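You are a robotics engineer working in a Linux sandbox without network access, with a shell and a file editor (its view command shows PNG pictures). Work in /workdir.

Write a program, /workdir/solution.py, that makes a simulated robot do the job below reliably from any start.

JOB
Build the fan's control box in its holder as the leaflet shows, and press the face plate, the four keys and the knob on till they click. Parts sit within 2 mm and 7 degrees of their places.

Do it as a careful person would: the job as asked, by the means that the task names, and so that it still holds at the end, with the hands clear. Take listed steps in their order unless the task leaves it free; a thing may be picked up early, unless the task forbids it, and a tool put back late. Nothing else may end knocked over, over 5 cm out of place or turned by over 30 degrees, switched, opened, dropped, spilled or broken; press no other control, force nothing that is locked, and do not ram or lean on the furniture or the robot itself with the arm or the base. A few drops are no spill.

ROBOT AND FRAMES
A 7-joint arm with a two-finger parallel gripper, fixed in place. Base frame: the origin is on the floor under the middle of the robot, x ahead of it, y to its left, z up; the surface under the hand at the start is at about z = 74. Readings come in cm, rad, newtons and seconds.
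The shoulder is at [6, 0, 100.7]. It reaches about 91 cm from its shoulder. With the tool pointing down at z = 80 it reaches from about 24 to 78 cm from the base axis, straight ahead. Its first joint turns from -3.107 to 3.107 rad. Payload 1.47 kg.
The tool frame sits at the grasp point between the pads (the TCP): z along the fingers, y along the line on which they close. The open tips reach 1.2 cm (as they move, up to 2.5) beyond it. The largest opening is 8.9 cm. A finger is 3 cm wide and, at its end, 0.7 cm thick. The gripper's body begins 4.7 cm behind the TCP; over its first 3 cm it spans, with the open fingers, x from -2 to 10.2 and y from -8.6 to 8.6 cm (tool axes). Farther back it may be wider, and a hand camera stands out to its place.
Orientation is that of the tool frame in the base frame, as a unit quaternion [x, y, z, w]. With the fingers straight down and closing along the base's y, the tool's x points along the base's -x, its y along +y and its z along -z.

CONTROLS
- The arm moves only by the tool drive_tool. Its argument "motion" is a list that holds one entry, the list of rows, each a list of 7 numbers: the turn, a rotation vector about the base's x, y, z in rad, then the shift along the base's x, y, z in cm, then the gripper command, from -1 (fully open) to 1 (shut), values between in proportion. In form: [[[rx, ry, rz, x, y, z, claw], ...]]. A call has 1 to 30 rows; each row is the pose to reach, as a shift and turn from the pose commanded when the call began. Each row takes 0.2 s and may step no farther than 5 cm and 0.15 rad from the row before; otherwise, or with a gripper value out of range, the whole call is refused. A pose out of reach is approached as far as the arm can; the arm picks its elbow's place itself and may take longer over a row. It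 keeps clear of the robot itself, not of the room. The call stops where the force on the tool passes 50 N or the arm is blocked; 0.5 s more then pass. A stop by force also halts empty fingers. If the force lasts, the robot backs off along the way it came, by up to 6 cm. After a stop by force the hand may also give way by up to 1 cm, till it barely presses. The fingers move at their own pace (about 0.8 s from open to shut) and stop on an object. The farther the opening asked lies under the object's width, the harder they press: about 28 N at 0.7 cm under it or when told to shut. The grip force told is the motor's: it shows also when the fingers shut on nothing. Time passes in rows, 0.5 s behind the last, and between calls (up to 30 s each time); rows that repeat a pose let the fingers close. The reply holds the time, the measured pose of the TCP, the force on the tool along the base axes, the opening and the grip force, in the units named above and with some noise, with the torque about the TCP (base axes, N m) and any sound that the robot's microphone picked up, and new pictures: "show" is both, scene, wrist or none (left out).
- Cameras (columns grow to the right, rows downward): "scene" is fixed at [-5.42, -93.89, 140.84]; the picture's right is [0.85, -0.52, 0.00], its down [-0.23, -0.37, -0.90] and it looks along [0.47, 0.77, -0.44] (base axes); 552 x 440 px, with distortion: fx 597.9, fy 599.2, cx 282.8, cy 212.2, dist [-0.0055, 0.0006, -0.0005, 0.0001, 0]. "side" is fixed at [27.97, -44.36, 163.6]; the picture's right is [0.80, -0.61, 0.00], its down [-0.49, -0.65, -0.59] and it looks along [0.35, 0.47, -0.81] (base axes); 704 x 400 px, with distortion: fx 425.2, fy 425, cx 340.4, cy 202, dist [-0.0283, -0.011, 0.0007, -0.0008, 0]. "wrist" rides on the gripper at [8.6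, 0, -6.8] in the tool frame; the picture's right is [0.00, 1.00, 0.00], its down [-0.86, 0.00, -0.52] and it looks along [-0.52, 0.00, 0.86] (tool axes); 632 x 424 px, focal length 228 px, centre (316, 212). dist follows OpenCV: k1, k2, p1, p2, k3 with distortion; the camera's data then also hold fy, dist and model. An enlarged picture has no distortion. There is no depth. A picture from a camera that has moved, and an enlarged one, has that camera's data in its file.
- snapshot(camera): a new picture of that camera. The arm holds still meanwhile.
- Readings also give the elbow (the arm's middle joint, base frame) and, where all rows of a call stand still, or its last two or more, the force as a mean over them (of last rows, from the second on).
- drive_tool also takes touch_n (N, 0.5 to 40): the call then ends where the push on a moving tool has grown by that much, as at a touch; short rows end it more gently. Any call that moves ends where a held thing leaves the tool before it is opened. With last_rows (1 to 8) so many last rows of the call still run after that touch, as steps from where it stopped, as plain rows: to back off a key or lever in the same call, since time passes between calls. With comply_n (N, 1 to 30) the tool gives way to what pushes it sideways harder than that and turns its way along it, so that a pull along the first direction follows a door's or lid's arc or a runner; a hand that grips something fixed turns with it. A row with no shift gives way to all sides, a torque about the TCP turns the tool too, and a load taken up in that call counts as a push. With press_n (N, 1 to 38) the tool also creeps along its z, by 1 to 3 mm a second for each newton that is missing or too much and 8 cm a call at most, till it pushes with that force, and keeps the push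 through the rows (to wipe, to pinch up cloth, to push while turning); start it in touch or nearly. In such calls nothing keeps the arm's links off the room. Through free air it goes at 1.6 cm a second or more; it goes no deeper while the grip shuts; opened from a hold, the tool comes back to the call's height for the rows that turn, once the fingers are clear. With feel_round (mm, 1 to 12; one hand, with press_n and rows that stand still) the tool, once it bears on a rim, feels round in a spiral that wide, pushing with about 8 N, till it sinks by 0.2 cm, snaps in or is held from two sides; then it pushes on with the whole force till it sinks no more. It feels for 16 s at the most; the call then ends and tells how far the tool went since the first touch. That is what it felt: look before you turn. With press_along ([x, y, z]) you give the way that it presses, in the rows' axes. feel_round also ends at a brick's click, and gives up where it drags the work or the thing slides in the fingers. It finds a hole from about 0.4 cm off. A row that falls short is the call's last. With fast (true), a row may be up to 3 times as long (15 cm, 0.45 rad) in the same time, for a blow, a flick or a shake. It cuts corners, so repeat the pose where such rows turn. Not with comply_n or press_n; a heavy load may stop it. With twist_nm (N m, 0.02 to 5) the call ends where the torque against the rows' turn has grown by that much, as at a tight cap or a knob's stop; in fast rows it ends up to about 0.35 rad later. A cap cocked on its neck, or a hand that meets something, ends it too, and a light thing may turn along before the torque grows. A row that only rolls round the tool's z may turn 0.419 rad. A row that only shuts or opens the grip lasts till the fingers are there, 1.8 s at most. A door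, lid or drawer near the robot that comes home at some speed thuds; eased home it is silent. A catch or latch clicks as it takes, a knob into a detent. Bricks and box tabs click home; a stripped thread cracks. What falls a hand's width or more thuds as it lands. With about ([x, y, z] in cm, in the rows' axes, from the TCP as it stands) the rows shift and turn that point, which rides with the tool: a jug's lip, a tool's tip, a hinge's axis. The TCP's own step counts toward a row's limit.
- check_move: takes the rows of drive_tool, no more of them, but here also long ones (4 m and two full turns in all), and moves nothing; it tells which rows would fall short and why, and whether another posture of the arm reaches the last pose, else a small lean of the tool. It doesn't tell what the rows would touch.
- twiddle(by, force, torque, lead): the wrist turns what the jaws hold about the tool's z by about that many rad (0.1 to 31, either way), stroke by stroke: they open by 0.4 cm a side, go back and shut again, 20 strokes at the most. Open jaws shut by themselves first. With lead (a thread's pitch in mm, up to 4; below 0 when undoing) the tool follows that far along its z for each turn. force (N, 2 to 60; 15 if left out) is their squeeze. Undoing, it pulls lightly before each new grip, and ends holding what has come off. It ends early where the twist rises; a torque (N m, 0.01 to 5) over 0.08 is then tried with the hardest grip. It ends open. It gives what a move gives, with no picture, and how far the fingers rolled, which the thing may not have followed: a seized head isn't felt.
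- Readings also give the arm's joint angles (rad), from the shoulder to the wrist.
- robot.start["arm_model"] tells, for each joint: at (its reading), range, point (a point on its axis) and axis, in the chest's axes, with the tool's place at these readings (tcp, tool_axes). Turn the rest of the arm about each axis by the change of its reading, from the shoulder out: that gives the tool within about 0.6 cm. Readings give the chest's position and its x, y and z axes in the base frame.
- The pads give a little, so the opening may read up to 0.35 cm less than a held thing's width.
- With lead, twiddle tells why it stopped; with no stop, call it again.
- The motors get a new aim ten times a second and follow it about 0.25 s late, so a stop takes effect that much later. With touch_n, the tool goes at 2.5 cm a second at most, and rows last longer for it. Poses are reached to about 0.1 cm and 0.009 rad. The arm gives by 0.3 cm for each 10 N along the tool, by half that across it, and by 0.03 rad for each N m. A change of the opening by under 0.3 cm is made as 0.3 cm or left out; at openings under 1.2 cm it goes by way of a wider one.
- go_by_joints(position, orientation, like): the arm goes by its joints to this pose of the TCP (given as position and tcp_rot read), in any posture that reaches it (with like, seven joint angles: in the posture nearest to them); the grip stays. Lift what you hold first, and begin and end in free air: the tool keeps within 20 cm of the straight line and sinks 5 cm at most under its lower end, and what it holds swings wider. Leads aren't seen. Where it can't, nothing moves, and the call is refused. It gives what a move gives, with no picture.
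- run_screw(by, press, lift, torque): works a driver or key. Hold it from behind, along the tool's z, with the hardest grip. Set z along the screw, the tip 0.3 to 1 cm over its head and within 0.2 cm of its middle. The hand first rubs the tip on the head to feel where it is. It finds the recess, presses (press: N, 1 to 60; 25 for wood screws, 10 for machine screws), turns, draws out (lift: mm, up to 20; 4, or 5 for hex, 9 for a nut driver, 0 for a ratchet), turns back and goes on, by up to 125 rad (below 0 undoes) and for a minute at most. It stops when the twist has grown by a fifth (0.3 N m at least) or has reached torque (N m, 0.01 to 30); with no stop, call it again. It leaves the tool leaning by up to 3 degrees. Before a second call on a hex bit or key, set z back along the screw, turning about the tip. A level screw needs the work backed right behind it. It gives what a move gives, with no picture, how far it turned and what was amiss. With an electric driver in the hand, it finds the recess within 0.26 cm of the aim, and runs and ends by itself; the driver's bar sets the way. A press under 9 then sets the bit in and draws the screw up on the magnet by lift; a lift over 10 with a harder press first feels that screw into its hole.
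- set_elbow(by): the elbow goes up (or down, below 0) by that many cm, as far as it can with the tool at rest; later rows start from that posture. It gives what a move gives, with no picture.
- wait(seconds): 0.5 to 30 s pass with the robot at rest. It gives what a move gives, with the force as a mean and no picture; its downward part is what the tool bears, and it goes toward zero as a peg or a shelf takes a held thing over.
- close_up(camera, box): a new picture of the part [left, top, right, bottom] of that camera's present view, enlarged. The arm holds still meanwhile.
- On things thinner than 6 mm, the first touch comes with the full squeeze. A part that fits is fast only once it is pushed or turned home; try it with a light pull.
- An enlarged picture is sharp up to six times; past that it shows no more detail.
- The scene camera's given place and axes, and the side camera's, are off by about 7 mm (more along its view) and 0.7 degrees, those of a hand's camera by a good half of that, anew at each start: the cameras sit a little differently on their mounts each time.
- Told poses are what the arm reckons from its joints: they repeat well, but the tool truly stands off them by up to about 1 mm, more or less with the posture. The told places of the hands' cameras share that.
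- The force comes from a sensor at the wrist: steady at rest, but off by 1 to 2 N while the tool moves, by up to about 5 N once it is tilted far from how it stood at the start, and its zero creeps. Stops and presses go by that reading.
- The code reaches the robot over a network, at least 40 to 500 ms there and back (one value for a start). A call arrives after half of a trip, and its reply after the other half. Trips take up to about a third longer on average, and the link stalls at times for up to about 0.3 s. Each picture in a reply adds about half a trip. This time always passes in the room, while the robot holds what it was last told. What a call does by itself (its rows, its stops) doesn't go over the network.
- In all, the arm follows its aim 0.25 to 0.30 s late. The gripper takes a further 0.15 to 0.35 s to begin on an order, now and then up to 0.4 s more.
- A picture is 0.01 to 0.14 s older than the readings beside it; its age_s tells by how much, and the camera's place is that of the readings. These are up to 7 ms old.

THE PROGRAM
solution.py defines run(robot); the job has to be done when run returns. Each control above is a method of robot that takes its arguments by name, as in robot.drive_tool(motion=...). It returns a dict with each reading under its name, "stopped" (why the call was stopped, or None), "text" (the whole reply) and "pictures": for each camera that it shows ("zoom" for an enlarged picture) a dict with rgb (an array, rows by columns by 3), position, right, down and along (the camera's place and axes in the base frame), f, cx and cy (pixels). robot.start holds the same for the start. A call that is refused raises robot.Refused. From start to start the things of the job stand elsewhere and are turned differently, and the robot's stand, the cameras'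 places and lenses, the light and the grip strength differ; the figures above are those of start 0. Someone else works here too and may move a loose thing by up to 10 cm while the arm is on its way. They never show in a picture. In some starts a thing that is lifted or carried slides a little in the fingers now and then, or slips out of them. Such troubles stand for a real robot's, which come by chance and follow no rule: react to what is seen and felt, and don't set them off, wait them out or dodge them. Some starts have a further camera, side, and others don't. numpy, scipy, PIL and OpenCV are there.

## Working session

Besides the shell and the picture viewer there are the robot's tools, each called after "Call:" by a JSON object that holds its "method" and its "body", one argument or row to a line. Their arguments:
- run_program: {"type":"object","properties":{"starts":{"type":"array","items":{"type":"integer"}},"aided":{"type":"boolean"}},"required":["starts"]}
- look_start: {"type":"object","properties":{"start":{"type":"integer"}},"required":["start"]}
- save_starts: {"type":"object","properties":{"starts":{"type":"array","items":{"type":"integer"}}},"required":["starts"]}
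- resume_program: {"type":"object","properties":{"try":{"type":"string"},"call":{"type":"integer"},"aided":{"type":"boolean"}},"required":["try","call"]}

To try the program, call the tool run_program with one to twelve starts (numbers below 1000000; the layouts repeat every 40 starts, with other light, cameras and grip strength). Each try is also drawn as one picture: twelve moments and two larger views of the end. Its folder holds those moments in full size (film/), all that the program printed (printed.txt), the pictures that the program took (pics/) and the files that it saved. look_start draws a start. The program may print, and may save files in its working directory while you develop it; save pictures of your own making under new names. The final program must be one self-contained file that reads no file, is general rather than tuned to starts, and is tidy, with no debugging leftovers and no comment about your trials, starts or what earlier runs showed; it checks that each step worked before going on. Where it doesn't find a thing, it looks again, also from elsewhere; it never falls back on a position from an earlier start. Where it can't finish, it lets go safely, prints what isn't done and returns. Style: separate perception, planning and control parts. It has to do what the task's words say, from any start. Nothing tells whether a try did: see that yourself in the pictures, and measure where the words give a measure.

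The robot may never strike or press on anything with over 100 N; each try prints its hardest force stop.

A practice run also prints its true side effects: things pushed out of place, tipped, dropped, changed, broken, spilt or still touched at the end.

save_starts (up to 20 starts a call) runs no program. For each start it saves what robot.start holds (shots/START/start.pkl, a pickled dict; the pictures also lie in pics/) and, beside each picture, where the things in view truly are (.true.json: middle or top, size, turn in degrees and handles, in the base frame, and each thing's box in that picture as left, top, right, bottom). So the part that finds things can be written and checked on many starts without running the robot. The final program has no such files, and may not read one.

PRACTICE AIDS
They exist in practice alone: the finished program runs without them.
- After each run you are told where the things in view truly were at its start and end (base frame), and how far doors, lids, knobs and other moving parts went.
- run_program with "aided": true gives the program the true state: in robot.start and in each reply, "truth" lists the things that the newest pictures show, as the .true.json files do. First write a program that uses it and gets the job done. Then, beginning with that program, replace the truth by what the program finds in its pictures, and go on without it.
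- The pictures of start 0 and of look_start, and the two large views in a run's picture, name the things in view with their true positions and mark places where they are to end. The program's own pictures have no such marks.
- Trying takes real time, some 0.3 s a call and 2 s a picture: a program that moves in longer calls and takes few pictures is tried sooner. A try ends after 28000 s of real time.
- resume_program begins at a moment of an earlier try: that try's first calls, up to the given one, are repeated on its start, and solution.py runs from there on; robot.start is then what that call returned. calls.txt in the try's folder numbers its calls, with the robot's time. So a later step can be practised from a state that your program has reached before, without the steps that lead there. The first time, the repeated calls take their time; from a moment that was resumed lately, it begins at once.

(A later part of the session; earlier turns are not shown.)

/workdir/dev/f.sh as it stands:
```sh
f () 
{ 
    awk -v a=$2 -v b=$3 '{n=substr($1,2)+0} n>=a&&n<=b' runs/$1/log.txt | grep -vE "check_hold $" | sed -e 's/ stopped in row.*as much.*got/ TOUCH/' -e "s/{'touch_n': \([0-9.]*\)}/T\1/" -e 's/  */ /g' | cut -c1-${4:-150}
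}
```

```bash
cd /workdir; cat src/40_planning.py
```

```text
# ======================================================================================
# Planning
# ======================================================================================

SHOULDER = np.array([6.0, 0.0, 100.7])
CRUISE = 6.5        # height over the table of the lowest point of hand and load on their way
FIXTURES = ('leaflet', 'holder', 'contact rack', 'spare rack', 'block')


class Stuck(Exception):
    """Something can't be done."""


class Setback(Exception):
    """Something went wrong that another try may mend."""


def bearing(point):
    return np.arctan2(point[1] - SHOULDER[1], point[0] - SHOULDER[0])


def outward(point):
    return np.array([np.cos(bearing(point)), np.sin(bearing(point)), 0])


def lean_and_roll(pose):
    """A tool pose's lean (a level rotation vector) and its turn about the vertical.

    The roll is counted so that it passes no stop of the wrist: half a turn more than the tool's
    bearing has the camera on the side away from the robot."""
    axis = np.cross(-UP, pose[:3, 2])
    size = np.linalg.norm(axis)
    lean = axis / max(size, 1e-9) * np.arctan2(size, -pose[2, 2])
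    middle = bearing(pose[:3, 3]) + np.pi
    return lean, middle + wrap(yaw_of(turn(*-lean) @ pose @ inv(TOOL_DOWN)) - middle)


def wrist_twist(pose):
    """How far the wrist is turned from the middle of its range."""
    return abs(lean_and_roll(pose)[1] - bearing(pose[:3, 3]) - np.pi)


def reachable(pose, twist=140 * DEG):
    flange = pose[:3, 3] - 24.7 * pose[:3, 2] - SHOULDER
    across = flange - (flange @ pose[:3, 2]) * pose[:3, 2]
    wrist = flange - 7.6 * across / np.linalg.norm(across)
    return np.linalg.norm(wrist) < 64.0 and np.hypot(*flange[:2]) > 20 and wrist_twist(pose) <= twist


def lifted(pose, height):
    """A tool pose raised by that much, as nearly straight up as can be without moving across the fingers."""
    way = UP - pose[2, 1] * pose[:3, 1]
    return shift(*(way * height / way[2])) @ pose


def between(start, end, step, turn_step=0.13):
    """Tool poses from start (left out) to end, at most step apart."""
    (lean0, roll0), (lean1, roll1) = lean_and_roll(start), lean_and_roll(end)
    way = end[:3, 3] - start[:3, 3]
    angle = abs(roll1 - roll0) + np.linalg.norm(lean1 - lean0)
    count = int(np.ceil(max(np.linalg.norm(way) / step, angle / turn_step, 1e-6)))
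    return [shift(*(start[:3, 3] + t * way)) @ turn(*(lean0 + t * (lean1 - lean0)))
            @ turn(z=roll0 + t * (roll1 - roll0)) @ TOOL_DOWN for t in np.arange(1, count + 1) / count]


class Scene:
    """What is known to stand on the table."""

    def __init__(self, table_z):
        self.table_z = table_z
        self.top = None     # the survey's map of the table top
        self.things = []

    def the(self, kind):
        return next(thing for thing in self.things if thing.kind == kind)

    def standing(self, *but):
        return [thing for thing in self.things if thing.pose is not None and thing not in but]

    def loose(self):
        return [thing for thing in self.things if thing.kind not in FIXTURES and not thing.built_in]

    def neighbours(self, thing):
        """The loose things on the table that may be in the way of the hand at this one, nearest first."""
        def apart(other):
            return level_distance(other.centre, thing.centre) - other.radius - thing.radius

        others = [other for other in self.loose() if other is not thing and other.pose is not None and not other.racked]
        return sorted((other for other in others if apart(other) < 9), key=apart)

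    def supposing(self, thing, pose):
        """A scene and a thing like these, but with the thing elsewhere."""
        scene, moved = copy.copy(self), replace(thing, pose=pose)
        scene.things = [moved if other is thing else other for other in self.things]
        return scene, moved

    def rest_heights(self, thing):
        """The heights at which a loose thing's underside may rest."""
        raised = {'bar': SHAPES['block'].size[2], 'contact': RACK_FLOOR, 'rail': RACK_FLOOR}
        return [self.table_z] + ([self.table_z + raised[thing.kind]] if thing.kind in raised else [])

    def touching(self, thing, *but):
        """The things that are near enough for this one to lean on."""
        outline = apply(thing.pose, thing.shape.skin(0.5))
        return [other for other in self.standing(thing, *but) if other.kind != 'leaflet'
                and other.shape.distance(apply(inv(other.pose), outline)).min() < 1.2]

    def ledges(self, thing, *but):
        """The heights of the table and of the tops of the things near this one."""
        return self.rest_heights(thing) + [apply(other.pose, corners(*bound))[:, 2].max()
                                           for other in self.touching(thing, *but) for bound in other.shape.bounds]

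    def possible(self, thing, pose):
        """Whether a loose thing can be there without sinking into the table or into another thing."""
        core = apply(pose, thing.shape.skin(0.4, 0.18))
        for other in self.standing(thing):
            local = apply(inv(other.pose), core)
            if other.kind == 'contact rack' and thing.kind in RACKED:
                local = local[(np.abs(local[:, 1]) > 0.3) | (local[:, 2] < RACK_FLOOR - 0.1)]   # outside its slots
            if other.exact and other.shape.distance(local).min(initial=1) < 0:
                return False
        return core[:, 2].min() > self.table_z - 0.07

    def hiding(self, thing, *but):
        """Shapes and poses of the things that may hide some of this one."""
        return [(other.shape, other.pose) for other in self.standing(thing, *but) if other.kind != 'leaflet'
                and np.linalg.norm(other.centre - thing.centre) < 6 + (other.shape.size[0] + thing.shape.size[0]) / 2]

    def clearance(self, points, *but):
        """The room between the points and the things, up to 2 cm; roughly known ones get a wider berth."""
        room = 2.0
        for thing in self.standing(*but):
            berth = 0.0 if thing.exact else 0.5
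            local = apply(inv(thing.pose), points)
            local = local[((local > thing.shape.low - room - berth) & (local < thing.shape.high + room + berth)).all(1)]
            if len(local):
                room = min(room, thing.shape.distance(local).min() - berth)
        return room

    def hand_room(self, pose, gap, *but):
        points = apply(pose, hand_shape(round(gap, 1)).body)
        return -1.0 if points[:, 2].min() < self.table_z else self.clearance(points, *but)

    def clear_sight(self, pose, thing):
        """Whether nothing stands between the camera, with the tool at that pose, and the thing."""
        return self.clearance(np.linspace(apply(pose, CAMERA_IN_TOOL[:3, 3]), thing.centre, 20)[:14], thing) > 0.7


def plan_route(scene, start, end, bulk, load=None):
    """Poses that lead from start to end: up, across (round the leaflet if need be) and down.

    bulk holds points of the hand and its load in the tool frame."""
    def raised(pose, extra=0.0):
        lack = scene.table_z + CRUISE + extra - apply(pose, bulk)[:, 2].min()
        return shift(z=max(lack, 0)) @ pose

    def drawn_in(pose, by):
        return shift(*(-by * outward(pose[:3, 3]))) @ pose

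    def free(route):
        for a, b in zip(route, route[1:]):
            for pose in between(a, b, 3.0, turn_step=0.25)[:-1]:
                points = apply(pose, bulk)
                if not reachable(pose, np.pi) or points[:, 2].min() < scene.table_z + CRUISE - 1.2:
                    return False
                if scene.clearance(points, load) < 0.3:
                    return False
        return True

    for extra in (0, 2, 5, 9, 14):
        first, last = raised(start, extra), raised(end, extra)
        for by_first, by_last in ((0, 0), (0, 10), (10, 0), (10, 10), (20, 20), (-8, -8)):
            route = [first, drawn_in(first, by_first), drawn_in(last, by_last), last]
            if free(route):
                return route + [end]
    raise Setback('no free way was found for the hand')


def camera_pose(eye, roll, lean):
    """The tool pose that has the camera at eye, leaning so that the camera looks more downward."""
    pose = turn(z=roll) @ TOOL_DOWN @ turn(y=lean)
    return shift(*(eye - apply(pose, CAMERA_IN_TOOL[:3, 3]))) @ pose


def overlook(scene, radius, angle, height):
    """The tool pose that has the camera look straight down from a place given round the shoulder."""
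    eye = np.r_[SHOULDER[:2] + radius * np.array([np.cos(angle), np.sin(angle)]), scene.table_z + height]
    return camera_pose(eye, angle + np.pi, 31 * DEG)


def home(pose):
    """A tool pose on the same bearing, high over the near side of the table."""
    angle = np.clip(bearing(pose[:3, 3]), -0.7, 0.7)
    return place(*(SHOULDER[:2] + 40 * np.array([np.cos(angle), np.sin(angle)])), 100, angle + np.pi) @ TOOL_DOWN


def in_sight(tool, point, lowest):
    """Whether the camera has the point well in its picture, which ends at that slope towards the fingers."""
    right, down, along = apply(inv(tool @ CAMERA_IN_TOOL), point)
    return -0.62 * along < down < lowest * along and abs(right) < 0.8 * along


def plan_look(scene, point, eyes, gap):
    """A tool pose from which the camera sees the point past the fingers, from the first of the eyes that will do."""
    for eye, lean, twist in product(eyes, (12, 25, 38, 52), (0, -45, 45, -90, 90)):
        pose = camera_pose(eye, bearing(point) + np.pi + twist * DEG, lean * DEG)
        if in_sight(pose, point, 0.15) and reachable(pose) and scene.hand_room(pose, gap) > 1.0:
            return pose
    raise Setback('no place was found to look from')


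def plan_look_over(scene, thing, goal, gap):
    """Two tool poses, turned as for a grasp, to see the thing from: well above it, and just short of it."""
    tips, top = apply(goal, hand_shape(round(gap, 1)).body)[:, 2].min(), thing.corners[:, 2].max()
    high = shift(z=max(scene.table_z + CRUISE, top + 2) - tips) @ goal
    ahead = (apply(inv(goal), thing.corners)[:, 0].max() - 1.5) * goal[:3, 0]
    offset = (goal[:3, 3] + ahead - apply(high, CAMERA_IN_TOOL[:3, 3])) * (1, 1, 0)
    choices = [shift(*(share * offset)) @ high for share in (1, 0.7, 0.4, -0.5)]
    first = next((pose for pose in choices if in_sight(pose, goal[:3, 3] + ahead, 0.6) and reachable(pose)
                  and scene.hand_room(pose, gap) > 0.5), high)
    return first, lifted(goal, top + 0.6 - tips)


@dataclass
class Step:
    """One part's way into the box."""
    kind: str
    tint: str
    base: str           # the thing that it is lined up with
    seat: np.ndarray    # its place, in the frame of that thing
    entry: float        # how far above its place it first meets something
    grips: list         # (turn of the hand, x, y, height of the finger tips) in the seated part's frame
    snaps: bool = False


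def leaflet_steps():
    """The steps as the leaflet shows them."""
    def across(offsets, tips):
        return [(yaw, x, 0, tips) for x in offsets for yaw in (0, np.pi)]

    middle = (0, 1.5, -1.5, 3, -3)
    steps = [Step('case', 'cream', 'holder', shift(z=HOLDER_FLOOR), 0.8, across(middle, 0.92))]
    steps += [Step('stem', 'black', 'case', shift(x, 0, CASE_FLOOR), 1.2, [(0, 0, 0, 2.3)]) for x in STEM_X]
    steps += [Step('bar', 'steel', 'case', shift(-3, 0, CASE_TOP), 2.8, across((0, 1.2, -1.2, 2.4, -2.4), 0.04))]
    steps += [Step('contact', 'orange', 'case', shift(x, CONTACT_Y, CASE_FLOOR), 0.9, [(-np.pi / 2, 0, -1.15, 1.3)])
              for x in STEM_X[:3]]
    ends = [(0, 5.1, 0, 1.58), (np.pi, -5.1, 0, 1.58)]
    steps += [Step('rail', 'yellow', 'case', shift(-3, RAIL_Y, CASE_FLOOR), 0.6, ends),
              Step('timer', 'metal', 'case', shift(TIMER_X, 0, CASE_FLOOR), 0.7, across((0,), 1.35)),
              Step('lamp', 'orange', 'case', shift(LAMP_X, 0, CASE_FLOOR), 1.0, across((0.45,), 2.4)),
              Step('plate', 'grey', 'holder', shift(z=HOLDER_FLOOR + CASE_TOP), 2.9, across(middle, 0.4), True)]
    steps += [Step('key', tint, 'plate', shift(x, 0, 2.05), 0.75, [(0, -0.4, 0, 0.55)], True)
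              for tint, x in zip(('blue', 'yellow', 'white', 'red'), STEM_X)]
    return steps + [Step('knob', 'black', 'plate', shift(TIMER_X, 0, 1.85), 1.05, across((0,), 0.4), True)]


@dataclass
class Grasp:
    tool: np.ndarray            # the tool's pose in the part's frame
    width: float
    opening: float
    seat_turn: float = 0.0      # by how much the part's frame is turned once it is seated
    up: tuple = (0, 0, 1)       # the direction of its own that is to be up if it is set down
    flush: bool = True          # whether the pads lie flat on it


def width_across(thing, yaw):
    if thing.symmetry == 0:
        return thing.shape.size[0]
    return abs(np.sin(yaw)) * thing.shape.size[0] + abs(np.cos(yaw)) * thing.shape.size[1]


def like_turns(thing):
    """The turns about its z that leave a part as it was."""
    return np.arange(0, 2 * np.pi - 0.01, thing.symmetry or 15 * DEG)


def widest_opening(scene, thing, pose, width):
    """An opening with which the fingers get round the thing, and the room that they have then."""
    for spare in (1.4, 0.7):
        room = scene.hand_room(pose, width + spare, thing)
        if room > 0.25:
            break
    return width + spare, room


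def plan_grasp(scene, thing, step):
    """The best grasp that suits both where the thing stands and its seat, or None."""
    if tilt_of(thing.pose) > 30 * DEG:
        return None
    seat = scene.the(step.base).pose @ step.seat
    options = []
    for rank, (yaw, x, y, tips) in enumerate(step.grips):
        width = width_across(thing, yaw)
        tool = shift(x, y, tips + tip_reach(width)) @ turn(z=yaw) @ TOOL_DOWN
        if not reachable(seat @ tool):
            continue
        for like in like_turns(thing):
            pose = thing.pose @ turn(z=like) @ tool
            if reachable(pose) and reachable(shift(z=CRUISE) @ pose):
                opening, room = widest_opening(scene, thing, pose, width)
                if room > 0.1:
                    merit = min(room, 0.8) + 0.3 * (opening - width) - 0.03 * rank - 0.1 * wrist_twist(pose)
                    options.append((merit, Grasp(turn(z=like) @ tool, width, opening, -like)))
    return max(options, key=lambda option: option[0], default=(0, None))[1]


def turns_left(thing, up):
    """How many quarter turns between the fingers it takes to right a part that has this direction up."""
    if up[2] > 0.7 or up[2] < -0.7 and thing.kind in REVERSIBLE:
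        return 0
    return 1 if abs(up[2]) < 0.7 and extent(thing, unit(np.cross(up, UP))) < WIDEST - 1.5 else 2


def extent(thing, way):
    """A part's size along a direction of its own."""
    size = thing.shape.size
    return np.abs(way) @ size if thing.symmetry else np.hypot(*way[:2]) * size[0] + abs(way[2]) * size[2]


def closings(thing):
    """Directions of its own along which the fingers may close on a part, and by how much they are off flush."""
    up = thing.pose[2, :3]
    if thing.symmetry == 0:
        ways = [turn(z=angle)[:3, 0] for angle in np.arange(12) * 15 * DEG]
        return [(way, 0.0) for way in ways if abs(way @ up) < 0.3]
    found = []
    for axis in np.eye(3):
        if abs(axis @ up) < 0.8:
            level = unit(axis - (axis @ up) * up)
            ways = [turn(*(up * askew * DEG))[:3, :3] @ level for askew in (0, 15, -15, 30, -30)]
            found += [(way, np.arccos(way @ axis)) for way in ways[:1 if thing.radius > 3 else 5] if way @ axis < 0.995]
            found += [(axis, 0.0)]
    return [(way, askew) for way, askew in found if extent(thing, way) < WIDEST - 1.5]


def pad_contacts(thing, way):
    """Points in a part's middle plane that pads closing along a direction of its own would press on."""
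    axis = np.abs(way).argmax()
    widest = [bound for bound in thing.shape.bounds
              if bound[0][axis] < thing.shape.low[axis] + 0.1 or bound[1][axis] > thing.shape.high[axis] - 0.1]
    low, high = np.min(widest, (0, 1)), np.max(widest, (0, 1))
    free = (np.arange(3) != axis) if thing.symmetry else UP
    lines = [np.linspace(a + 0.03, b - 0.03, 5 + int(3 * (b - a) / thing.shape.size.min())) if spread else [(a + b) / 2]
             for a, b, spread in zip(low, high, free)]
    return lattice(*lines)


def pinches(thing, way, lean):
    """Tool poses in a part's frame that close along a way with the hand leaning so.

    Gives their common turn and, for each, the TCP, how deep it bites and how far from the part's middle."""
    down = unit((thing.pose[2, :3] @ way) * way - thing.pose[2, :3])
    tool = np.eye(4)
    tool[:3, :3] = np.column_stack([np.cross(way, down), way, down]) @ turn(y=lean)[:3, :3]
    width = round(extent(thing, way), 1)
    tips = tip_reach(width) * tool[:3, 2]
    across = np.cross(way, down)
    reach = extent(thing, across) / 2 + 1.5
    lifts = [lift for lift in (0.04, 0.3, 0.6, 1, 1.5, 2, 3, 5, 7, 10, 15) if lift < np.ptp(thing.corners[:, 2])]
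    stations, lifts = (grid.ravel() for grid in np.meshgrid(np.linspace(-reach, reach, 15 + int(2 * reach)), lifts))
    origins = thing.shape.middle - tips + stations[:, None] * across
    lowest = apply(thing.pose, origins)[:, 2] + (hand_shape(width).body @ (thing.pose @ tool)[2, :3]).min()
    origins += ((thing.shape.bottom(thing.pose) + lifts - lowest) / (thing.pose[2, :3] @ down))[:, None] * down
    contacts = pad_contacts(thing, way)
    points = (contacts - (origins + tips)[:, None]) @ tool[:3, :3]
    depths = np.minimum(1.47 - np.abs(points[..., 0]), np.minimum(-0.13 - points[..., 2], 3.2 + points[..., 2]))
    levers = np.where(depths > 0.05, np.linalg.norm(contacts - thing.shape.middle, axis=1), np.inf).min(1)
    good = depths.max(1) > 0.1
    return tool, origins[good], depths.max(1)[good], levers[good]


def grasp_options(thing, turns):
    """Rated grasps with which a part can be set down again with so many quarter turns left to do."""
    shape, now = thing.shape, thing.pose[2, :3]
    options = []
    for (axis, askew), sign, lean in product(closings(thing), (1, -1), np.arange(-35, 61, 5) * DEG):
        way, width = sign * axis, extent(thing, axis)
        tool, origins, bites, levers = pinches(thing, way, lean)
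        first = X if abs(way[2]) > 0.5 else UP
        ups = [now] if askew else [first, -first, np.cross(way, first), np.cross(first, way)]
        for up in ups:
            last_lean = np.arctan2(up @ tool[:3, 0], -up @ tool[:3, 2])
            if not len(bites) or turns_left(thing, up) != turns or not -36 * DEG < last_lean < 61 * DEG:
                continue
            lowest = (origins - shape.middle) @ up + (hand_shape(round(width, 1)).body @ (up @ tool[:3, :3])).min()
            off_middle = np.abs((origins + 1.5 * tool[:3, 2] - shape.middle) @ tool[:3, 0])
            merits = (2 * np.minimum(bites, 0.6) - 0.15 * levers - 0.05 * off_middle - 2.5 * askew - abs(way @ now)
                      - abs(lean) * (1.0 if lean > 0 else 2.2) - 0.5 * abs(last_lean))
            clear = np.flatnonzero(lowest + extent(thing, up) / 2 > 0.03)
            ranked = clear[np.argsort(-merits[clear])]
            for k in ranked[np.unique(np.round(np.geomspace(1, len(ranked), 10)).astype(int)) - 1] if len(ranked) else []:
                grasp = Grasp(shift(*origins[k]) @ tool, width, 0, up=up, flush=not askew)
                options.append((merits[k] - 0.1 * wrist_twist(thing.pose @ grasp.tool), grasp))
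    return [grasp for _, grasp in sorted(options, key=lambda option: -option[0])]


def plan_any_grasp(scene, thing, turns):
    """The best grasp that will do to move the thing and leave it so many quarter turns from upright, or None."""
    tight = None
    for grasp in grasp_options(thing, turns):
        pose = thing.pose @ grasp.tool
        if reachable(pose) and reachable(shift(z=CRUISE) @ pose):
            grasp.opening, room = widest_opening(scene, thing, pose, grasp.width)
            if room > 0.1 and thing.shape.distance(apply(grasp.tool, hand_shape(round(grasp.opening, 1)).body)).min() > 0:
                if room > 0.3 and scene.clear_sight(pose, thing):
                    return grasp
                tight = tight or grasp
    return tight


def plan_set_down(scene, thing, hold, grasp, near):
    """Poses for a thing held so on free table, well within reach and nearest to a point first."""
    spots = [SHOULDER[:2] + radius * np.array([np.cos(angle), np.sin(angle)])
             for radius in range(39, 64, 3) for angle in np.arange(-36, 50, 4) * DEG]
    outline = thing.shape.skin(1.0)
    for spot in sorted(spots, key=lambda spot: level_distance(spot, near)):
        poses = [thing.shape.laid(grasp.up, spot, scene.table_z, yaw) for yaw in np.arange(12) * 30 * DEG]
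        for pose in sorted(poses, key=lambda pose: wrist_twist(pose @ inv(hold)))[:7]:
            around = np.concatenate([apply(pose, outline) + (x, y, 0) for x in (-2, 2) for y in (-2, 2)])
            tool = shift(z=0.3) @ pose @ inv(hold)
            if (scene.top[Survey.cells(around)].all() and scene.clearance(around, thing) > 1.0 and reachable(tool)
                    and reachable(shift(z=CRUISE) @ tool) and scene.hand_room(tool, grasp.opening, thing) > 1.0):
                yield pose


def push_ways(scene, thing):
    """Directions and lengths of pushes that leave a part freer or better within reach, best first."""
    outline = apply(thing.pose, thing.shape.skin(0.6)) + 0.15 * UP

    def ease(by):
        dropped = outline + by - (outline[:, 2].min() - scene.table_z) * UP
        distance = level_distance(thing.centre + by, SHOULDER)
        return min(scene.clearance(dropped, thing), 1.8) - 0.25 * max(distance - 68.5, 38 - distance, 0)

    side = thing.pose[:3, np.argmax(thing.shape.size * (np.abs(thing.pose[2, :3]) < 0.7))]
    now, snug, rated = ease(0), min(scene.clearance(outline, thing), 0.2) - 0.12, []
    for angle in np.arange(0, 360, 90 if thing.radius > 3 else 45) * DEG:
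        way = turn(z=np.arctan2(side[1], side[0]) + angle)[:3, 0]
        gains = [(0.0, 0)]
        for length in np.arange(1, 22):
            moved = outline + length * way
            if scene.clearance(moved, thing) < snug or not scene.top[Survey.cells(moved)].all():
                break
            gains.append((ease(length * way) - now - 0.035 * length, length))
        rated.append((*max(gains), way))
    return [(way, length) for gain, length, way in sorted(rated, key=lambda entry: -entry[0]) if gain > 0.15]


def plan_push(scene, thing):
    """For a part that can't be grasped: an opening, and the two ends of a stroke that pushes it elsewhere; or None."""
    outline = apply(thing.pose, thing.shape.skin(0.4))
    tilt = np.cross(outward(thing.centre), UP)
    for way, length in push_ways(scene, thing):
        across = np.cross(UP, way)
        wide = np.ptp(outline @ across)
        asides = [aside for aside in (0, 1, -1, 2, -2, 3, -3) if abs(aside) < wide / 2 + 0.9]
        lifts = [lift for lift in (0.12, 0.5, 0.9, 1.3, 1.8, 2.3, 2.8) if scene.table_z + lift < outline[:, 2].max() - 0.2]
        for aside, lean, twist, lift in product(asides, (0, 15, 25, 35, 45), (90, -90, 0, 180), lifts):
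            gap = 4.4 if wide > 8 and twist in (0, 180) else 0.0
            pose = turn(*(lean * DEG * tilt)) @ turn(z=np.arctan2(way[1], way[0]) + twist * DEG) @ TOOL_DOWN
            points = apply(pose, hand_shape(gap).body)
            height = scene.table_z + lift - points[:, 2].min()
            front = (points[points[:, 2] + height < outline[:, 2].max() + 0.2] @ way).max()
            behind = (outline @ way).min() - front - 0.4
            start = shift(*((thing.centre @ across + aside) * across + behind * way + height * UP)) @ pose
            stroke = between(start, shift(*((length + 0.4) * way)) @ start, 1.5)
            if reachable(start) and reachable(shift(z=CRUISE) @ start) and reachable(stroke[-1]):
                if all(scene.hand_room(at, gap, thing) > 0.1 for at in [start, *stroke]):
                    return gap, start, stroke[-1]
    return None
```

```bash
cd /workdir; cat src/35_recognising.py; cat src/50_control.py; ps aux | grep treg | head
```

```text
# ======================================================================================
# Perception: close looks
# ======================================================================================

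def colour_fits(thing, pose, view, maps):
    """Whether the picture, by its maps of tints, shows the thing's colour where the pose puts it."""
    outside = np.ones(view.rgb.shape[:2], np.float32)
    for low, high in thing.shape.bounds:
        low = low + 2.1 * UP * (thing.kind == 'lamp' and low[2] == 0)     # only its upper end is orange
        cover(outside, view, apply(pose, corners(low + 0.05, high - 0.05)))
    inside = (outside == 0) & (Survey.open_part(view, None) > 0)
    if not inside.any():
        return False
    if thing.kind == 'key':
        # Glare washes out a key's top, but its rim keeps the colour.
        shares = {tint: maps[tint][inside].mean() for tint in ('red', 'yellow', 'blue')}
        shares['white'] = min(0.08, 0.5 * maps['white'][inside].mean())
        return max(shares, key=shares.get) == thing.tint and shares[thing.tint] > 0.05
    if thing.kind == 'lamp':
        return maps['orange'][inside].mean() > 0.1
    return maps['bare'][inside].mean() < 0.45


def turned_guesses(thing, guess):
    """The poses to try for a thing that the survey has placed roughly."""
    period = thing.symmetry
    if period == 0:
        yaws = [0.0]
    elif thing.shape.size[0] < 5:
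        yaws = np.arange(0, period, 7.5 * DEG)
    else:
        yaws = np.add.outer(np.arange(0, period - 0.1, np.pi), np.arange(-4, 5) * 1.5 * DEG).ravel()
    return [spun(guess, yaw, thing.shape.middle) for yaw in yaws]


def recognise(thing, guesses, view, others, span, maps):
    """The best level fit of the thing to one picture, from guesses that are good to within span, or None."""
    poses = scan(thing.shape, guesses, [view], span, others)[:4]
    if thing.symmetry > np.pi:
        poses += [spun(pose, np.pi, thing.shape.middle) for pose in poses[:2]]
    fits = sorted((refine(thing.shape, pose, [view], FLAT, others, 0.2) for pose in poses), key=lambda fit: -fit.strength)
    return next((fit for fit in fits if fit.strength > 0.25 and colour_fits(thing, fit.pose, view, maps)), None)


def reconcile(shape, pose, first, second, others):
    """Carries a fit to a first picture over to a second, and takes out the arm's own error between the two."""
    ray = apply(pose, shape.middle) - first.camera[:3, 3]
    aside = unit(np.cross(ray, (second.camera - first.camera)[:3, 3]))
    steps = lattice(np.arange(-5, 6) * 0.04, np.arange(-5, 6) * 0.03, [0.0])
    moves = steps @ np.array([ray / ray[2], aside, UP])
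    best = (rate(shape, pose, moves, [second], others, 0.03) - 0.3 * np.abs(steps[:, 1])).argmax()
    first.told = shift(*(steps[best, 1] * aside)) @ first.told
    return shift(*moves[best]) @ pose


def evidence(view, thing, known, table):
    """Per pixel, from 1 to -1: whether it shows the thing, or else the table or one of the known things."""
    maps = tints(view, table)

    def looks_like(what, *also):
        return np.max([maps[tint] for tint in (what.tint, *SHEENS.get(what.kind, ()), *also)], 0)

    tinted = looks_like(thing)
    own, backdrop, leaflet = np.maximum(0.7 * maps['any'], tinted), maps['bare'], None
    for other in known:
        if other.kind == 'leaflet':
            leaflet = other.pose
            continue
        clear = np.ones(own.shape, np.float32)
        for low, high in other.shape.bounds:
            cover(clear, view, apply(other.pose, corners(low - 0.15, high + 0.15)))
        if not clear.all():
            own = np.where(clear, own, tinted)
            backdrop = np.maximum(backdrop, (1 - clear) * looks_like(other, 'glare'))
    return ((own - backdrop) * Survey.open_part(view, leaflet)).astype(np.float32)


class Outlines:
    """Finds a part in any pose by laying its outline on maps of evidence from several sides."""

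    def __init__(self, shape, views, maps, spot, span, floor):
        self.shape, self.views, self.floor = shape, views, floor
        self.grain = max(0.08, np.linalg.norm(shape.size) / 70)
        self.scales = [self.grain / view.pixel_size(spot) for view in views]
        self.maps = [cv2.resize(picture, None, fx=1 / scale, fy=1 / scale, interpolation=cv2.INTER_AREA)
                     for picture, scale in zip(maps, self.scales)]
        line = np.arange(-span, span, 1.2 * self.grain)
        self.centres = lattice(spot[0] + line, spot[1] + line, floor + np.arange(0.15, 6.5, 1.2 * self.grain))
        blurred = [cv2.GaussianBlur(picture, (0, 0), 0.2 * shape.size.min() / self.grain + 1) for picture in self.maps]
        seen = np.mean([picture[cells] for picture, cells in zip(blurred, self.locate())], 0)
        self.centres = self.centres[seen > 0.1]
        self.cells = self.locate()

    def locate(self):
        """Where the centres show in each map."""
        return [tuple(np.clip((view.project(self.centres) + 0.5) / scale, 0, np.array(picture.shape[::-1]) - 1)
                      .astype(int).T[::-1]) for view, scale, picture in zip(self.views, self.scales, self.maps)]

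    def best_place(self, rotation, near):
        """For the part so turned: the most evidence that it covers (in square cm), the turn, and the centre for it."""
        offsets = rotation.apply((self.shape.corners - self.shape.middle) * (1 - 0.8 * self.grain / self.shape.size))
        covered = np.where(self.centres[:, 2] + offsets[:, 2].min() < self.floor - 0.1, -np.inf, 0)
        for view, scale, picture, cells in zip(self.views, self.scales, self.maps, self.cells):
            outline = (view.project(near + offsets) - view.project(near)) / scale
            half = np.abs(outline).max(0).astype(int) + 5
            kernel = np.zeros(2 * half[::-1] + 1, np.float32)
            cv2.fillConvexPoly(kernel, cv2.convexHull(((outline + half) * 16).astype(np.int32)), 1, shift=4)
            band = cv2.dilate(kernel, np.ones((9, 9))) - cv2.dilate(kernel, np.ones((3, 3)))
            kernel -= 0.4 * band * kernel.sum() / band.sum()    # more of the same round it speaks against it
            covered += cv2.filter2D(picture, -1, kernel, borderType=cv2.BORDER_CONSTANT)[cells]
        return covered.max() * self.grain ** 2 / len(self.views), rotation, self.centres[covered.argmax()]

    def distinct(self, tries, count):
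        """The best tries whose boxes differ."""
        box, kept = corners(-self.shape.size / 2, self.shape.size / 2), []
        for entry in sorted(tries, key=lambda entry: -entry[0]):
            points = entry[1].apply(box) + entry[2]
            if all(np.linalg.norm(points[:, None] - other, axis=2).min(1).max() > 4 * self.grain for _, other in kept):
                kept.append((entry, points))
                if len(kept) == count:
                    break
        return [entry for entry, _ in kept]

    def poses(self):
        """The likeliest poses, each with the evidence that it covers."""
        if not len(self.centres):
            return []
        dice = np.random.default_rng(0)
        level = [(turn(z=yaw) @ aligning(face, UP))[:3, :3] for face in np.eye(3) for yaw in np.arange(30) * 6 * DEG]
        turns = [*Rotation.from_matrix(level), *Rotation.from_quat(dice.normal(size=(900, 4)))]
        near = np.median(self.centres, 0)
        tries = [self.best_place(rotation, near) for rotation in turns]
        for count, spread in ((36, 9 * DEG), (20, 5 * DEG), (12, 2.5 * DEG)):
            tries = [max((self.best_place(Rotation.from_rotvec(step) * rotation, centre)
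                          for step in [np.zeros(3), *dice.normal(0, spread, (14, 3))]), key=lambda entry: entry[0])
                     for _, rotation, centre in self.distinct(tries, count)]
        return [(covered, shift(*centre) @ turn(*rotation.as_rotvec()) @ shift(*-self.shape.middle))
                for covered, rotation, centre in self.distinct(tries, 6) if covered > 0]


def recognise_fallen(thing, outlines, scene):
    """The best fit of the thing in any pose to the views of the outlines, or None."""
    shape, views, rated = thing.shape, outlines.views, []
    tries = outlines.poses()
    for (covered, rough), flip in product(tries, FLIPS.get(thing.kind, (0 * UP, X))):
        moved = replace(thing, pose=shape.flipped(rough, flip))
        others = scene.hiding(moved, thing)
        for reach in (3 * outlines.grain, 0.12):
            moved.pose = thing.right_way_up(refine(shape, moved.pose, views, FREE, others, reach).pose)
        may_lean = thing.kind == 'key' or scene.touching(moved, thing)
        options = [(-0.06 if may_lean else -0.3, moved.pose)]
        rest = resting(moved.pose, shape, scene.ledges(moved, thing))
        if slant_of(moved.pose) < 20 * DEG and abs(shape.bottom(rest) - shape.bottom(shape.levelled(moved.pose))) < 0.4:
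            options.append((0.0, refine(shape, rest, views, LEVEL, others).pose))
        for bonus, pose in options:
            if scene.possible(thing, pose):
                fits = [refine(shape, pose, [view], ARM_ERROR, others, 0.08) for view in views]
                fit = Fit(pose, *np.mean([(fit.support, fit.strength, fit.detail) for fit in fits], 0))
                rated.append((fit.merit + bonus + covered / tries[0][0], fit))
    return max(rated, key=lambda entry: entry[0], default=(0, None))[1]


def rivet_evidence(thing, view, others):
    """How much more silvery a picture is where the pose puts the rivets than where they would be the other way up."""
    pose, eye = refine(thing.shape, thing.pose, [view], ARM_ERROR, others, 0.1).pose, view.camera[:3, 3]
    red, blue, _ = chroma(view.rgb)
    face, around = np.sign(apply(inv(pose), eye)[1]) * thing.shape.high[1], np.array([-0.08, 0, 0.08])
    silver = []
    for height in (RIVET_Z, thing.shape.middle[2], thing.shape.size[2] - RIVET_Z):
        points = apply(pose, lattice(np.add.outer(RIVETS[thing.kind], around).ravel(), [face], height + around))
        for other, where in [(view.hand, view.tool), *others]:
            points = points[~other.hides(apply(inv(where), eye), apply(inv(where), points))]
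        columns, rows = np.clip(view.project(points), 0, view.size - 1).astype(int).T
        silver.append((blue - red)[rows, columns].mean() if len(points) else np.nan)
    here, there = np.nan_to_num(np.array(silver[::2]) - silver[1], nan=0.2)     # a hidden place may or may not have them
    return here - there


def sight_holder(view, guess):
    """The holder's pose in a picture whose camera may be off its told place by a centimetre or so."""
    holder = SHAPES['holder']
    ray = guess[:3, 3] - view.camera[:3, 3]

    def guesses(pose, depths, yaws):
        return [shift(*(ray / ray[2] * depth)) @ pose @ turn(z=yaw * DEG) for depth, yaw in product(depths, yaws)]

    rough = scan(holder, guesses(guess, np.arange(-2, 2.1, 0.5), np.arange(-4, 4.1, 2)), [view], 2.6, step=0.2)[0]
    fits = []
    for pose in scan(holder, guesses(rough, np.arange(-1.5, 1.6, 0.25), (-1, 0, 1)), [view], 0.9, step=0.09)[:6]:
        for reach in (0.3, 0.15):
            fit = refine(holder, pose, [view], UNCALIBRATED, reach=reach)
            pose = fit.pose
        fits.append(fit)
    return max(fits, key=lambda fit: fit.strength)


def resting(pose, shape, heights):
    """The pose without its slant, on the nearest of the heights."""
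    level = shape.levelled(pose)
    return shape.on(level, min(heights, key=lambda height: abs(height - shape.bottom(level))))


def pinpoint(thing, views, others, heights):
    """The exact pose from views that differ by a shift of the hand: at rest on one of the heights, or leaning."""
    shape = thing.visible
    loose = refine(shape, reconcile(shape, thing.pose, *views, others), views, FREE, others, 0.15)
    level, rest = shape.levelled(loose.pose), resting(loose.pose, thing.shape, heights)
    flat = refine(shape, level, views, LEVEL, others, 0.1, rest)
    leaning = slant_of(loose.pose) > 1.5 * DEG or abs(level[2, 3] - rest[2, 3]) > 0.25
    sunk = thing.shape.bottom(loose.pose) < min(heights) - 0.15
    return loose if leaning and not sunk and loose.strength > flat.strength + 0.05 else flat


def squared_up(thing, found, planned):
    """A grasped thing's pose in the tool frame, given that the fingers centre it and turn it flush."""
    middle = thing.shape.middle
    x, _, z = apply(found, middle) - apply(planned, middle)
    return nudged(planned, np.array([x, 0, z, 0, rotation_of(found @ inv(planned))[1], 0]), middle)


def follow_slide(shape, hold, view, others, widely):
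    """A held thing's pose in the tool frame: it may have sunk between the pads and turned about them."""
    others = [(other, inv(view.tool) @ pose) for other, pose in others]
    view = view.in_hand()
    pinch = np.clip(apply(inv(hold), (0, 0, tip_reach(view.gap) - 0.6)), shape.low, shape.high)
    rough = hold
    if widely:
        moves = lattice(np.arange(-8, 9) * 0.05, [0.0], np.arange(-8, 19) * 0.05)
        step = min(2 * DEG, 0.08 / np.linalg.norm(shape.corners - pinch, axis=1).max())
        rated = []
        for pitch in np.arange(-round(14 * DEG / step), round(14 * DEG / step) + 1) * step:
            pose = nudged(hold, pitch * np.eye(6)[4], pinch)
            scores = rate(shape.creased(), pose, moves, [view], others, 0.05) - np.abs(moves) @ (0.25, 0, 0.1)
            rated.append((scores.max() - 0.3 * abs(pitch), shift(*moves[scores.argmax()]) @ pose))
        rough = max(rated, key=lambda entry: entry[0])[1]
    slid = refine(shape, rough, [view], SLID, others, 0.1, hold, pinch).pose
    # One camera hardly sees a move along its line of sight, so only a move across it counts as a slide.
    before, after = (view.project(apply(pose, shape.corners)) for pose in (hold, slid))
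    return slid if np.abs(after - before).max() * view.pixel_size(apply(hold, pinch)) > 0.12 else hold


def sits_at(thing, view, others, slack):
    """Whether the picture shows the thing at its pose, or up to slack above that, rather than near there."""
    line = np.arange(-17, 18) * 0.04
    moves = lattice(line, line, np.arange(0, slack + 0.05, 0.1))
    off = np.linalg.norm(moves[:, :2], axis=1)
    best = (rate(thing.shape.creased(), thing.pose, moves, [view], others, 0.04) - 0.15 * off).argmax()
    fit = refine(thing.shape, shift(*moves[best]) @ thing.pose, [view], LEVEL, others, 0.1)
    return off[best] < 0.21 and fit.support > 0.4


class Eyes:
    """Takes the wrist camera's pictures."""

    def __init__(self, robot, arm):
        self.robot, self.arm = robot, arm
        self.mount = np.eye(4)
        self.frame = self.view(robot.start, 'wrist').in_hand()

    def view(self, reply, name):
        self.arm.listen(reply)
        return View(reply['pictures'][name], self.arm.pose, self.arm.gap, self.mount)

    def wide(self):
        return self.view(self.robot.snapshot(camera='wrist'), 'wrist')

    def zoom(self, points, margin=0.5):
        """An enlarged picture that holds the points and margin (cm) round them."""
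        local = apply(inv(self.arm.pose @ self.frame.told @ self.mount), points)
        spots, size = self.frame.pixels(local), self.frame.size
        border = margin * self.frame.f / max(local[:, 2].min(), 5)
        low, high = np.clip(spots.min(0) - border, 0, size), np.clip(spots.max(0) + border, 0, size)
        half = size / 2 * np.clip(((high - low) / size).max(), 1 / 6, 0.9)
        middle = np.clip((low + high) / 2, half, size - half)
        box = [int(round(value)) for value in (*(middle - half), *(middle + half))]
        return self.view(self.robot.close_up(camera='wrist', box=box), 'zoom')


# ======================================================================================
# Control
# ======================================================================================

class Slipped(Setback):
    """What was held has left the fingers."""


class FellShort(Setback):
    """The arm's posture didn't let it reach a pose."""


class Arm:
    """Drives the tool and keeps its latest readings."""

    def __init__(self, robot):
        self.robot = robot
        self.reply = robot.start
        self.aim = self.pose    # the commanded pose, from which rows count
        self.claw = self.claw_for(self.gap)
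        self.held = None        # the opening on what is held
        self.snaps = 0          # how many have been heard

    @staticmethod
    def claw_for(gap):
        return float(np.clip(1 - 2 * gap / WIDEST, -1, 1))

    @property
    def pose(self):
        pose = shift(*self.reply['position'])
        pose[:3, :3] = Rotation.from_quat(self.reply['tcp_rot']).as_matrix()
        return pose

    @property
    def gap(self):
        return max(self.reply['finger_gap'], 0.0)

    @property
    def wound(self):
        """Whether the upper arm or the forearm has rolled far round."""
        joints = self.reply['joint angles']
        return abs(joints[2]) > 1.0 or abs(joints[4]) > 1.7

    def listen(self, reply):
        self.snaps += any(line.startswith('heard') and 'snap' in line for line in reply['text'].splitlines())

    def take(self, reply):
        self.reply = reply
        self.aim = self.pose
        self.listen(reply)
        if self.held and (self.gap < 0.5 * self.held or 'left the tool' in (reply['stopped'] or '')):
            self.held = None
            raise Slipped('it slipped out of the fingers')

    def drive(self, poses, **options):
        """One call through the poses.  Tells whether it ran to its end."""
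        rows = [[*rotation_of(pose @ inv(self.aim)), *(pose[:3, 3] - self.aim[:3, 3]), self.claw] for pose in poses]
        self.take(self.robot.drive_tool(motion=[np.array(rows).tolist()], **options))
        if self.reply['stopped']:
            return False
        miss = inv(self.pose) @ poses[-1]
        if 'out of reach' in self.reply['text'] and np.linalg.norm([*miss[:3, 3], *10 * rotation_of(miss)]) > 0.2:
            raise FellShort('the arm could not reach')
        if np.linalg.norm(self.reply['force']) > 4 and np.linalg.norm(miss[:3, 3]) > 0.1:
            self.aim = poses[-1]     # the arm is bent by a push
        return True

    def move(self, *goals, step=3.8, **options):
        """Goes through the goals in straight lines.  Tells whether nothing stopped it."""
        poses = [pose for start, goal in zip((self.aim, *goals), goals) for pose in between(start, goal, step)]
        poses += [goals[-1]] * 2     # the arm settles meanwhile
        return all(self.drive(poses[first:first + 28], **options) for first in range(0, len(poses), 28))

    def unwind(self, pose):
        """Goes by the joints to a pose in free air, with the elbow up and the wrist straight."""
        self.take(self.robot.go_by_joints(position=pose[:3, 3].tolist(),
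                                          orientation=Rotation.from_matrix(pose[:3, :3]).as_quat().tolist(),
                                          like=[float(bearing(pose[:3, 3])), -0.2, 0.0, 2.1, 0.0, 1.2, 0.0]))

    def rise(self, height, step=1.5):
        return self.move(shift(z=height) @ self.pose, step=step)

    def feel_to(self, goal, force, step=0.3):
        """Goes towards the goal till it touches something.  Tells whether it did."""
        return not self.move(goal, step=step, touch_n=force)

    def open_to(self, gap):
        self.claw, self.held = self.claw_for(gap), None
        self.drive([self.aim])

    def shut(self):
        self.open_to(0.0)
agent     1281  0.0  0.0   4320  2664 ?        S    03:59   0:00 grep treg
```

```bash
cd /workdir; . dev/f.sh; f 030_start18 1805 1824 220
```

```text
[1805] drive 1 [55.97, -38.82, 77.32] F [-0.1, 0.5, 1.5] gap 3.23 
[1806] look_again red key
[1806] study red key (56.61,-37.72,75.31| up[ 0. -1. 0.] z[-0.5 -0.87 0. ])
[1812] fit#5402 fallen red key c[ 57. -37. 75.2] up[ 0. -0.94 0.35] s0.85 true[ 0. -0. -0.] tilt 70
[1812] = study 0.8466095572365218
[1812] = look_again 0.8466095572365218
[1812] rearrange red key red key x-6.6
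[1812] pick red key grasp(0.000,-0.776,3.015|90.00 t34.3,-0.0) w2.0 o3.4 up[0. 0. 1.] True
[1813] drive 1 [50.57, -39.39, 85.55] F [-0.1, 0.1, 1.2] gap 3.23 
[1813] look_over red key (57.860,-35.344,77.022|61.24 t-30.8,16.6)
[1815] fit#5403 look_over key v[1815] (56.68,-37.56,75.23| up[ 0. -0.94 0.35] z[0.45 0.82 0.35]) s0.77/0.76
[1817] drive 8 T5 [57.86, -35.33, 80.57] F [0.3, 0.1, 0.9] gap 3.23 
[1818] fit#5404 pinpoint key v[1815, 1818] (56.64,-37.56,74.95| up[ 0. -0.93 0.36] z[0.45 0.82 0.36]) s0.82/0.83
[1818] fit#5405 pinpoint key v[1815, 1818] (56.61,-37.60,75.31| up[-0. -1. -0.] z[ 0.51 0.86 -0. ]) s0.40/0.38
[1818] = look_over True
[1818] lower_round red key grasp(0.000,-0.776,3.015|90.00 t34.3,-0.0) w2.0 o3.4 up[0. 0. 1.] True
[1820] drive 16 T3 [58.09, -35.04, 76.64] F [0.0, -0.1, 1.8] gap 3.23 TOUCH
[1820] = lower_round False
[1821] drive 1 [58.08, -35.04, 76.64] F [0.0, 0.0, 1.1] gap 3.23 
[1822] ! pick Setback the red key is not where it was
[1822] ! rearrange Setback the red key is not where it was
[1823] drive 1 [58.1, -35.02, 79.63] F [0.0, 0.3, 0.5] gap 0.67 
```

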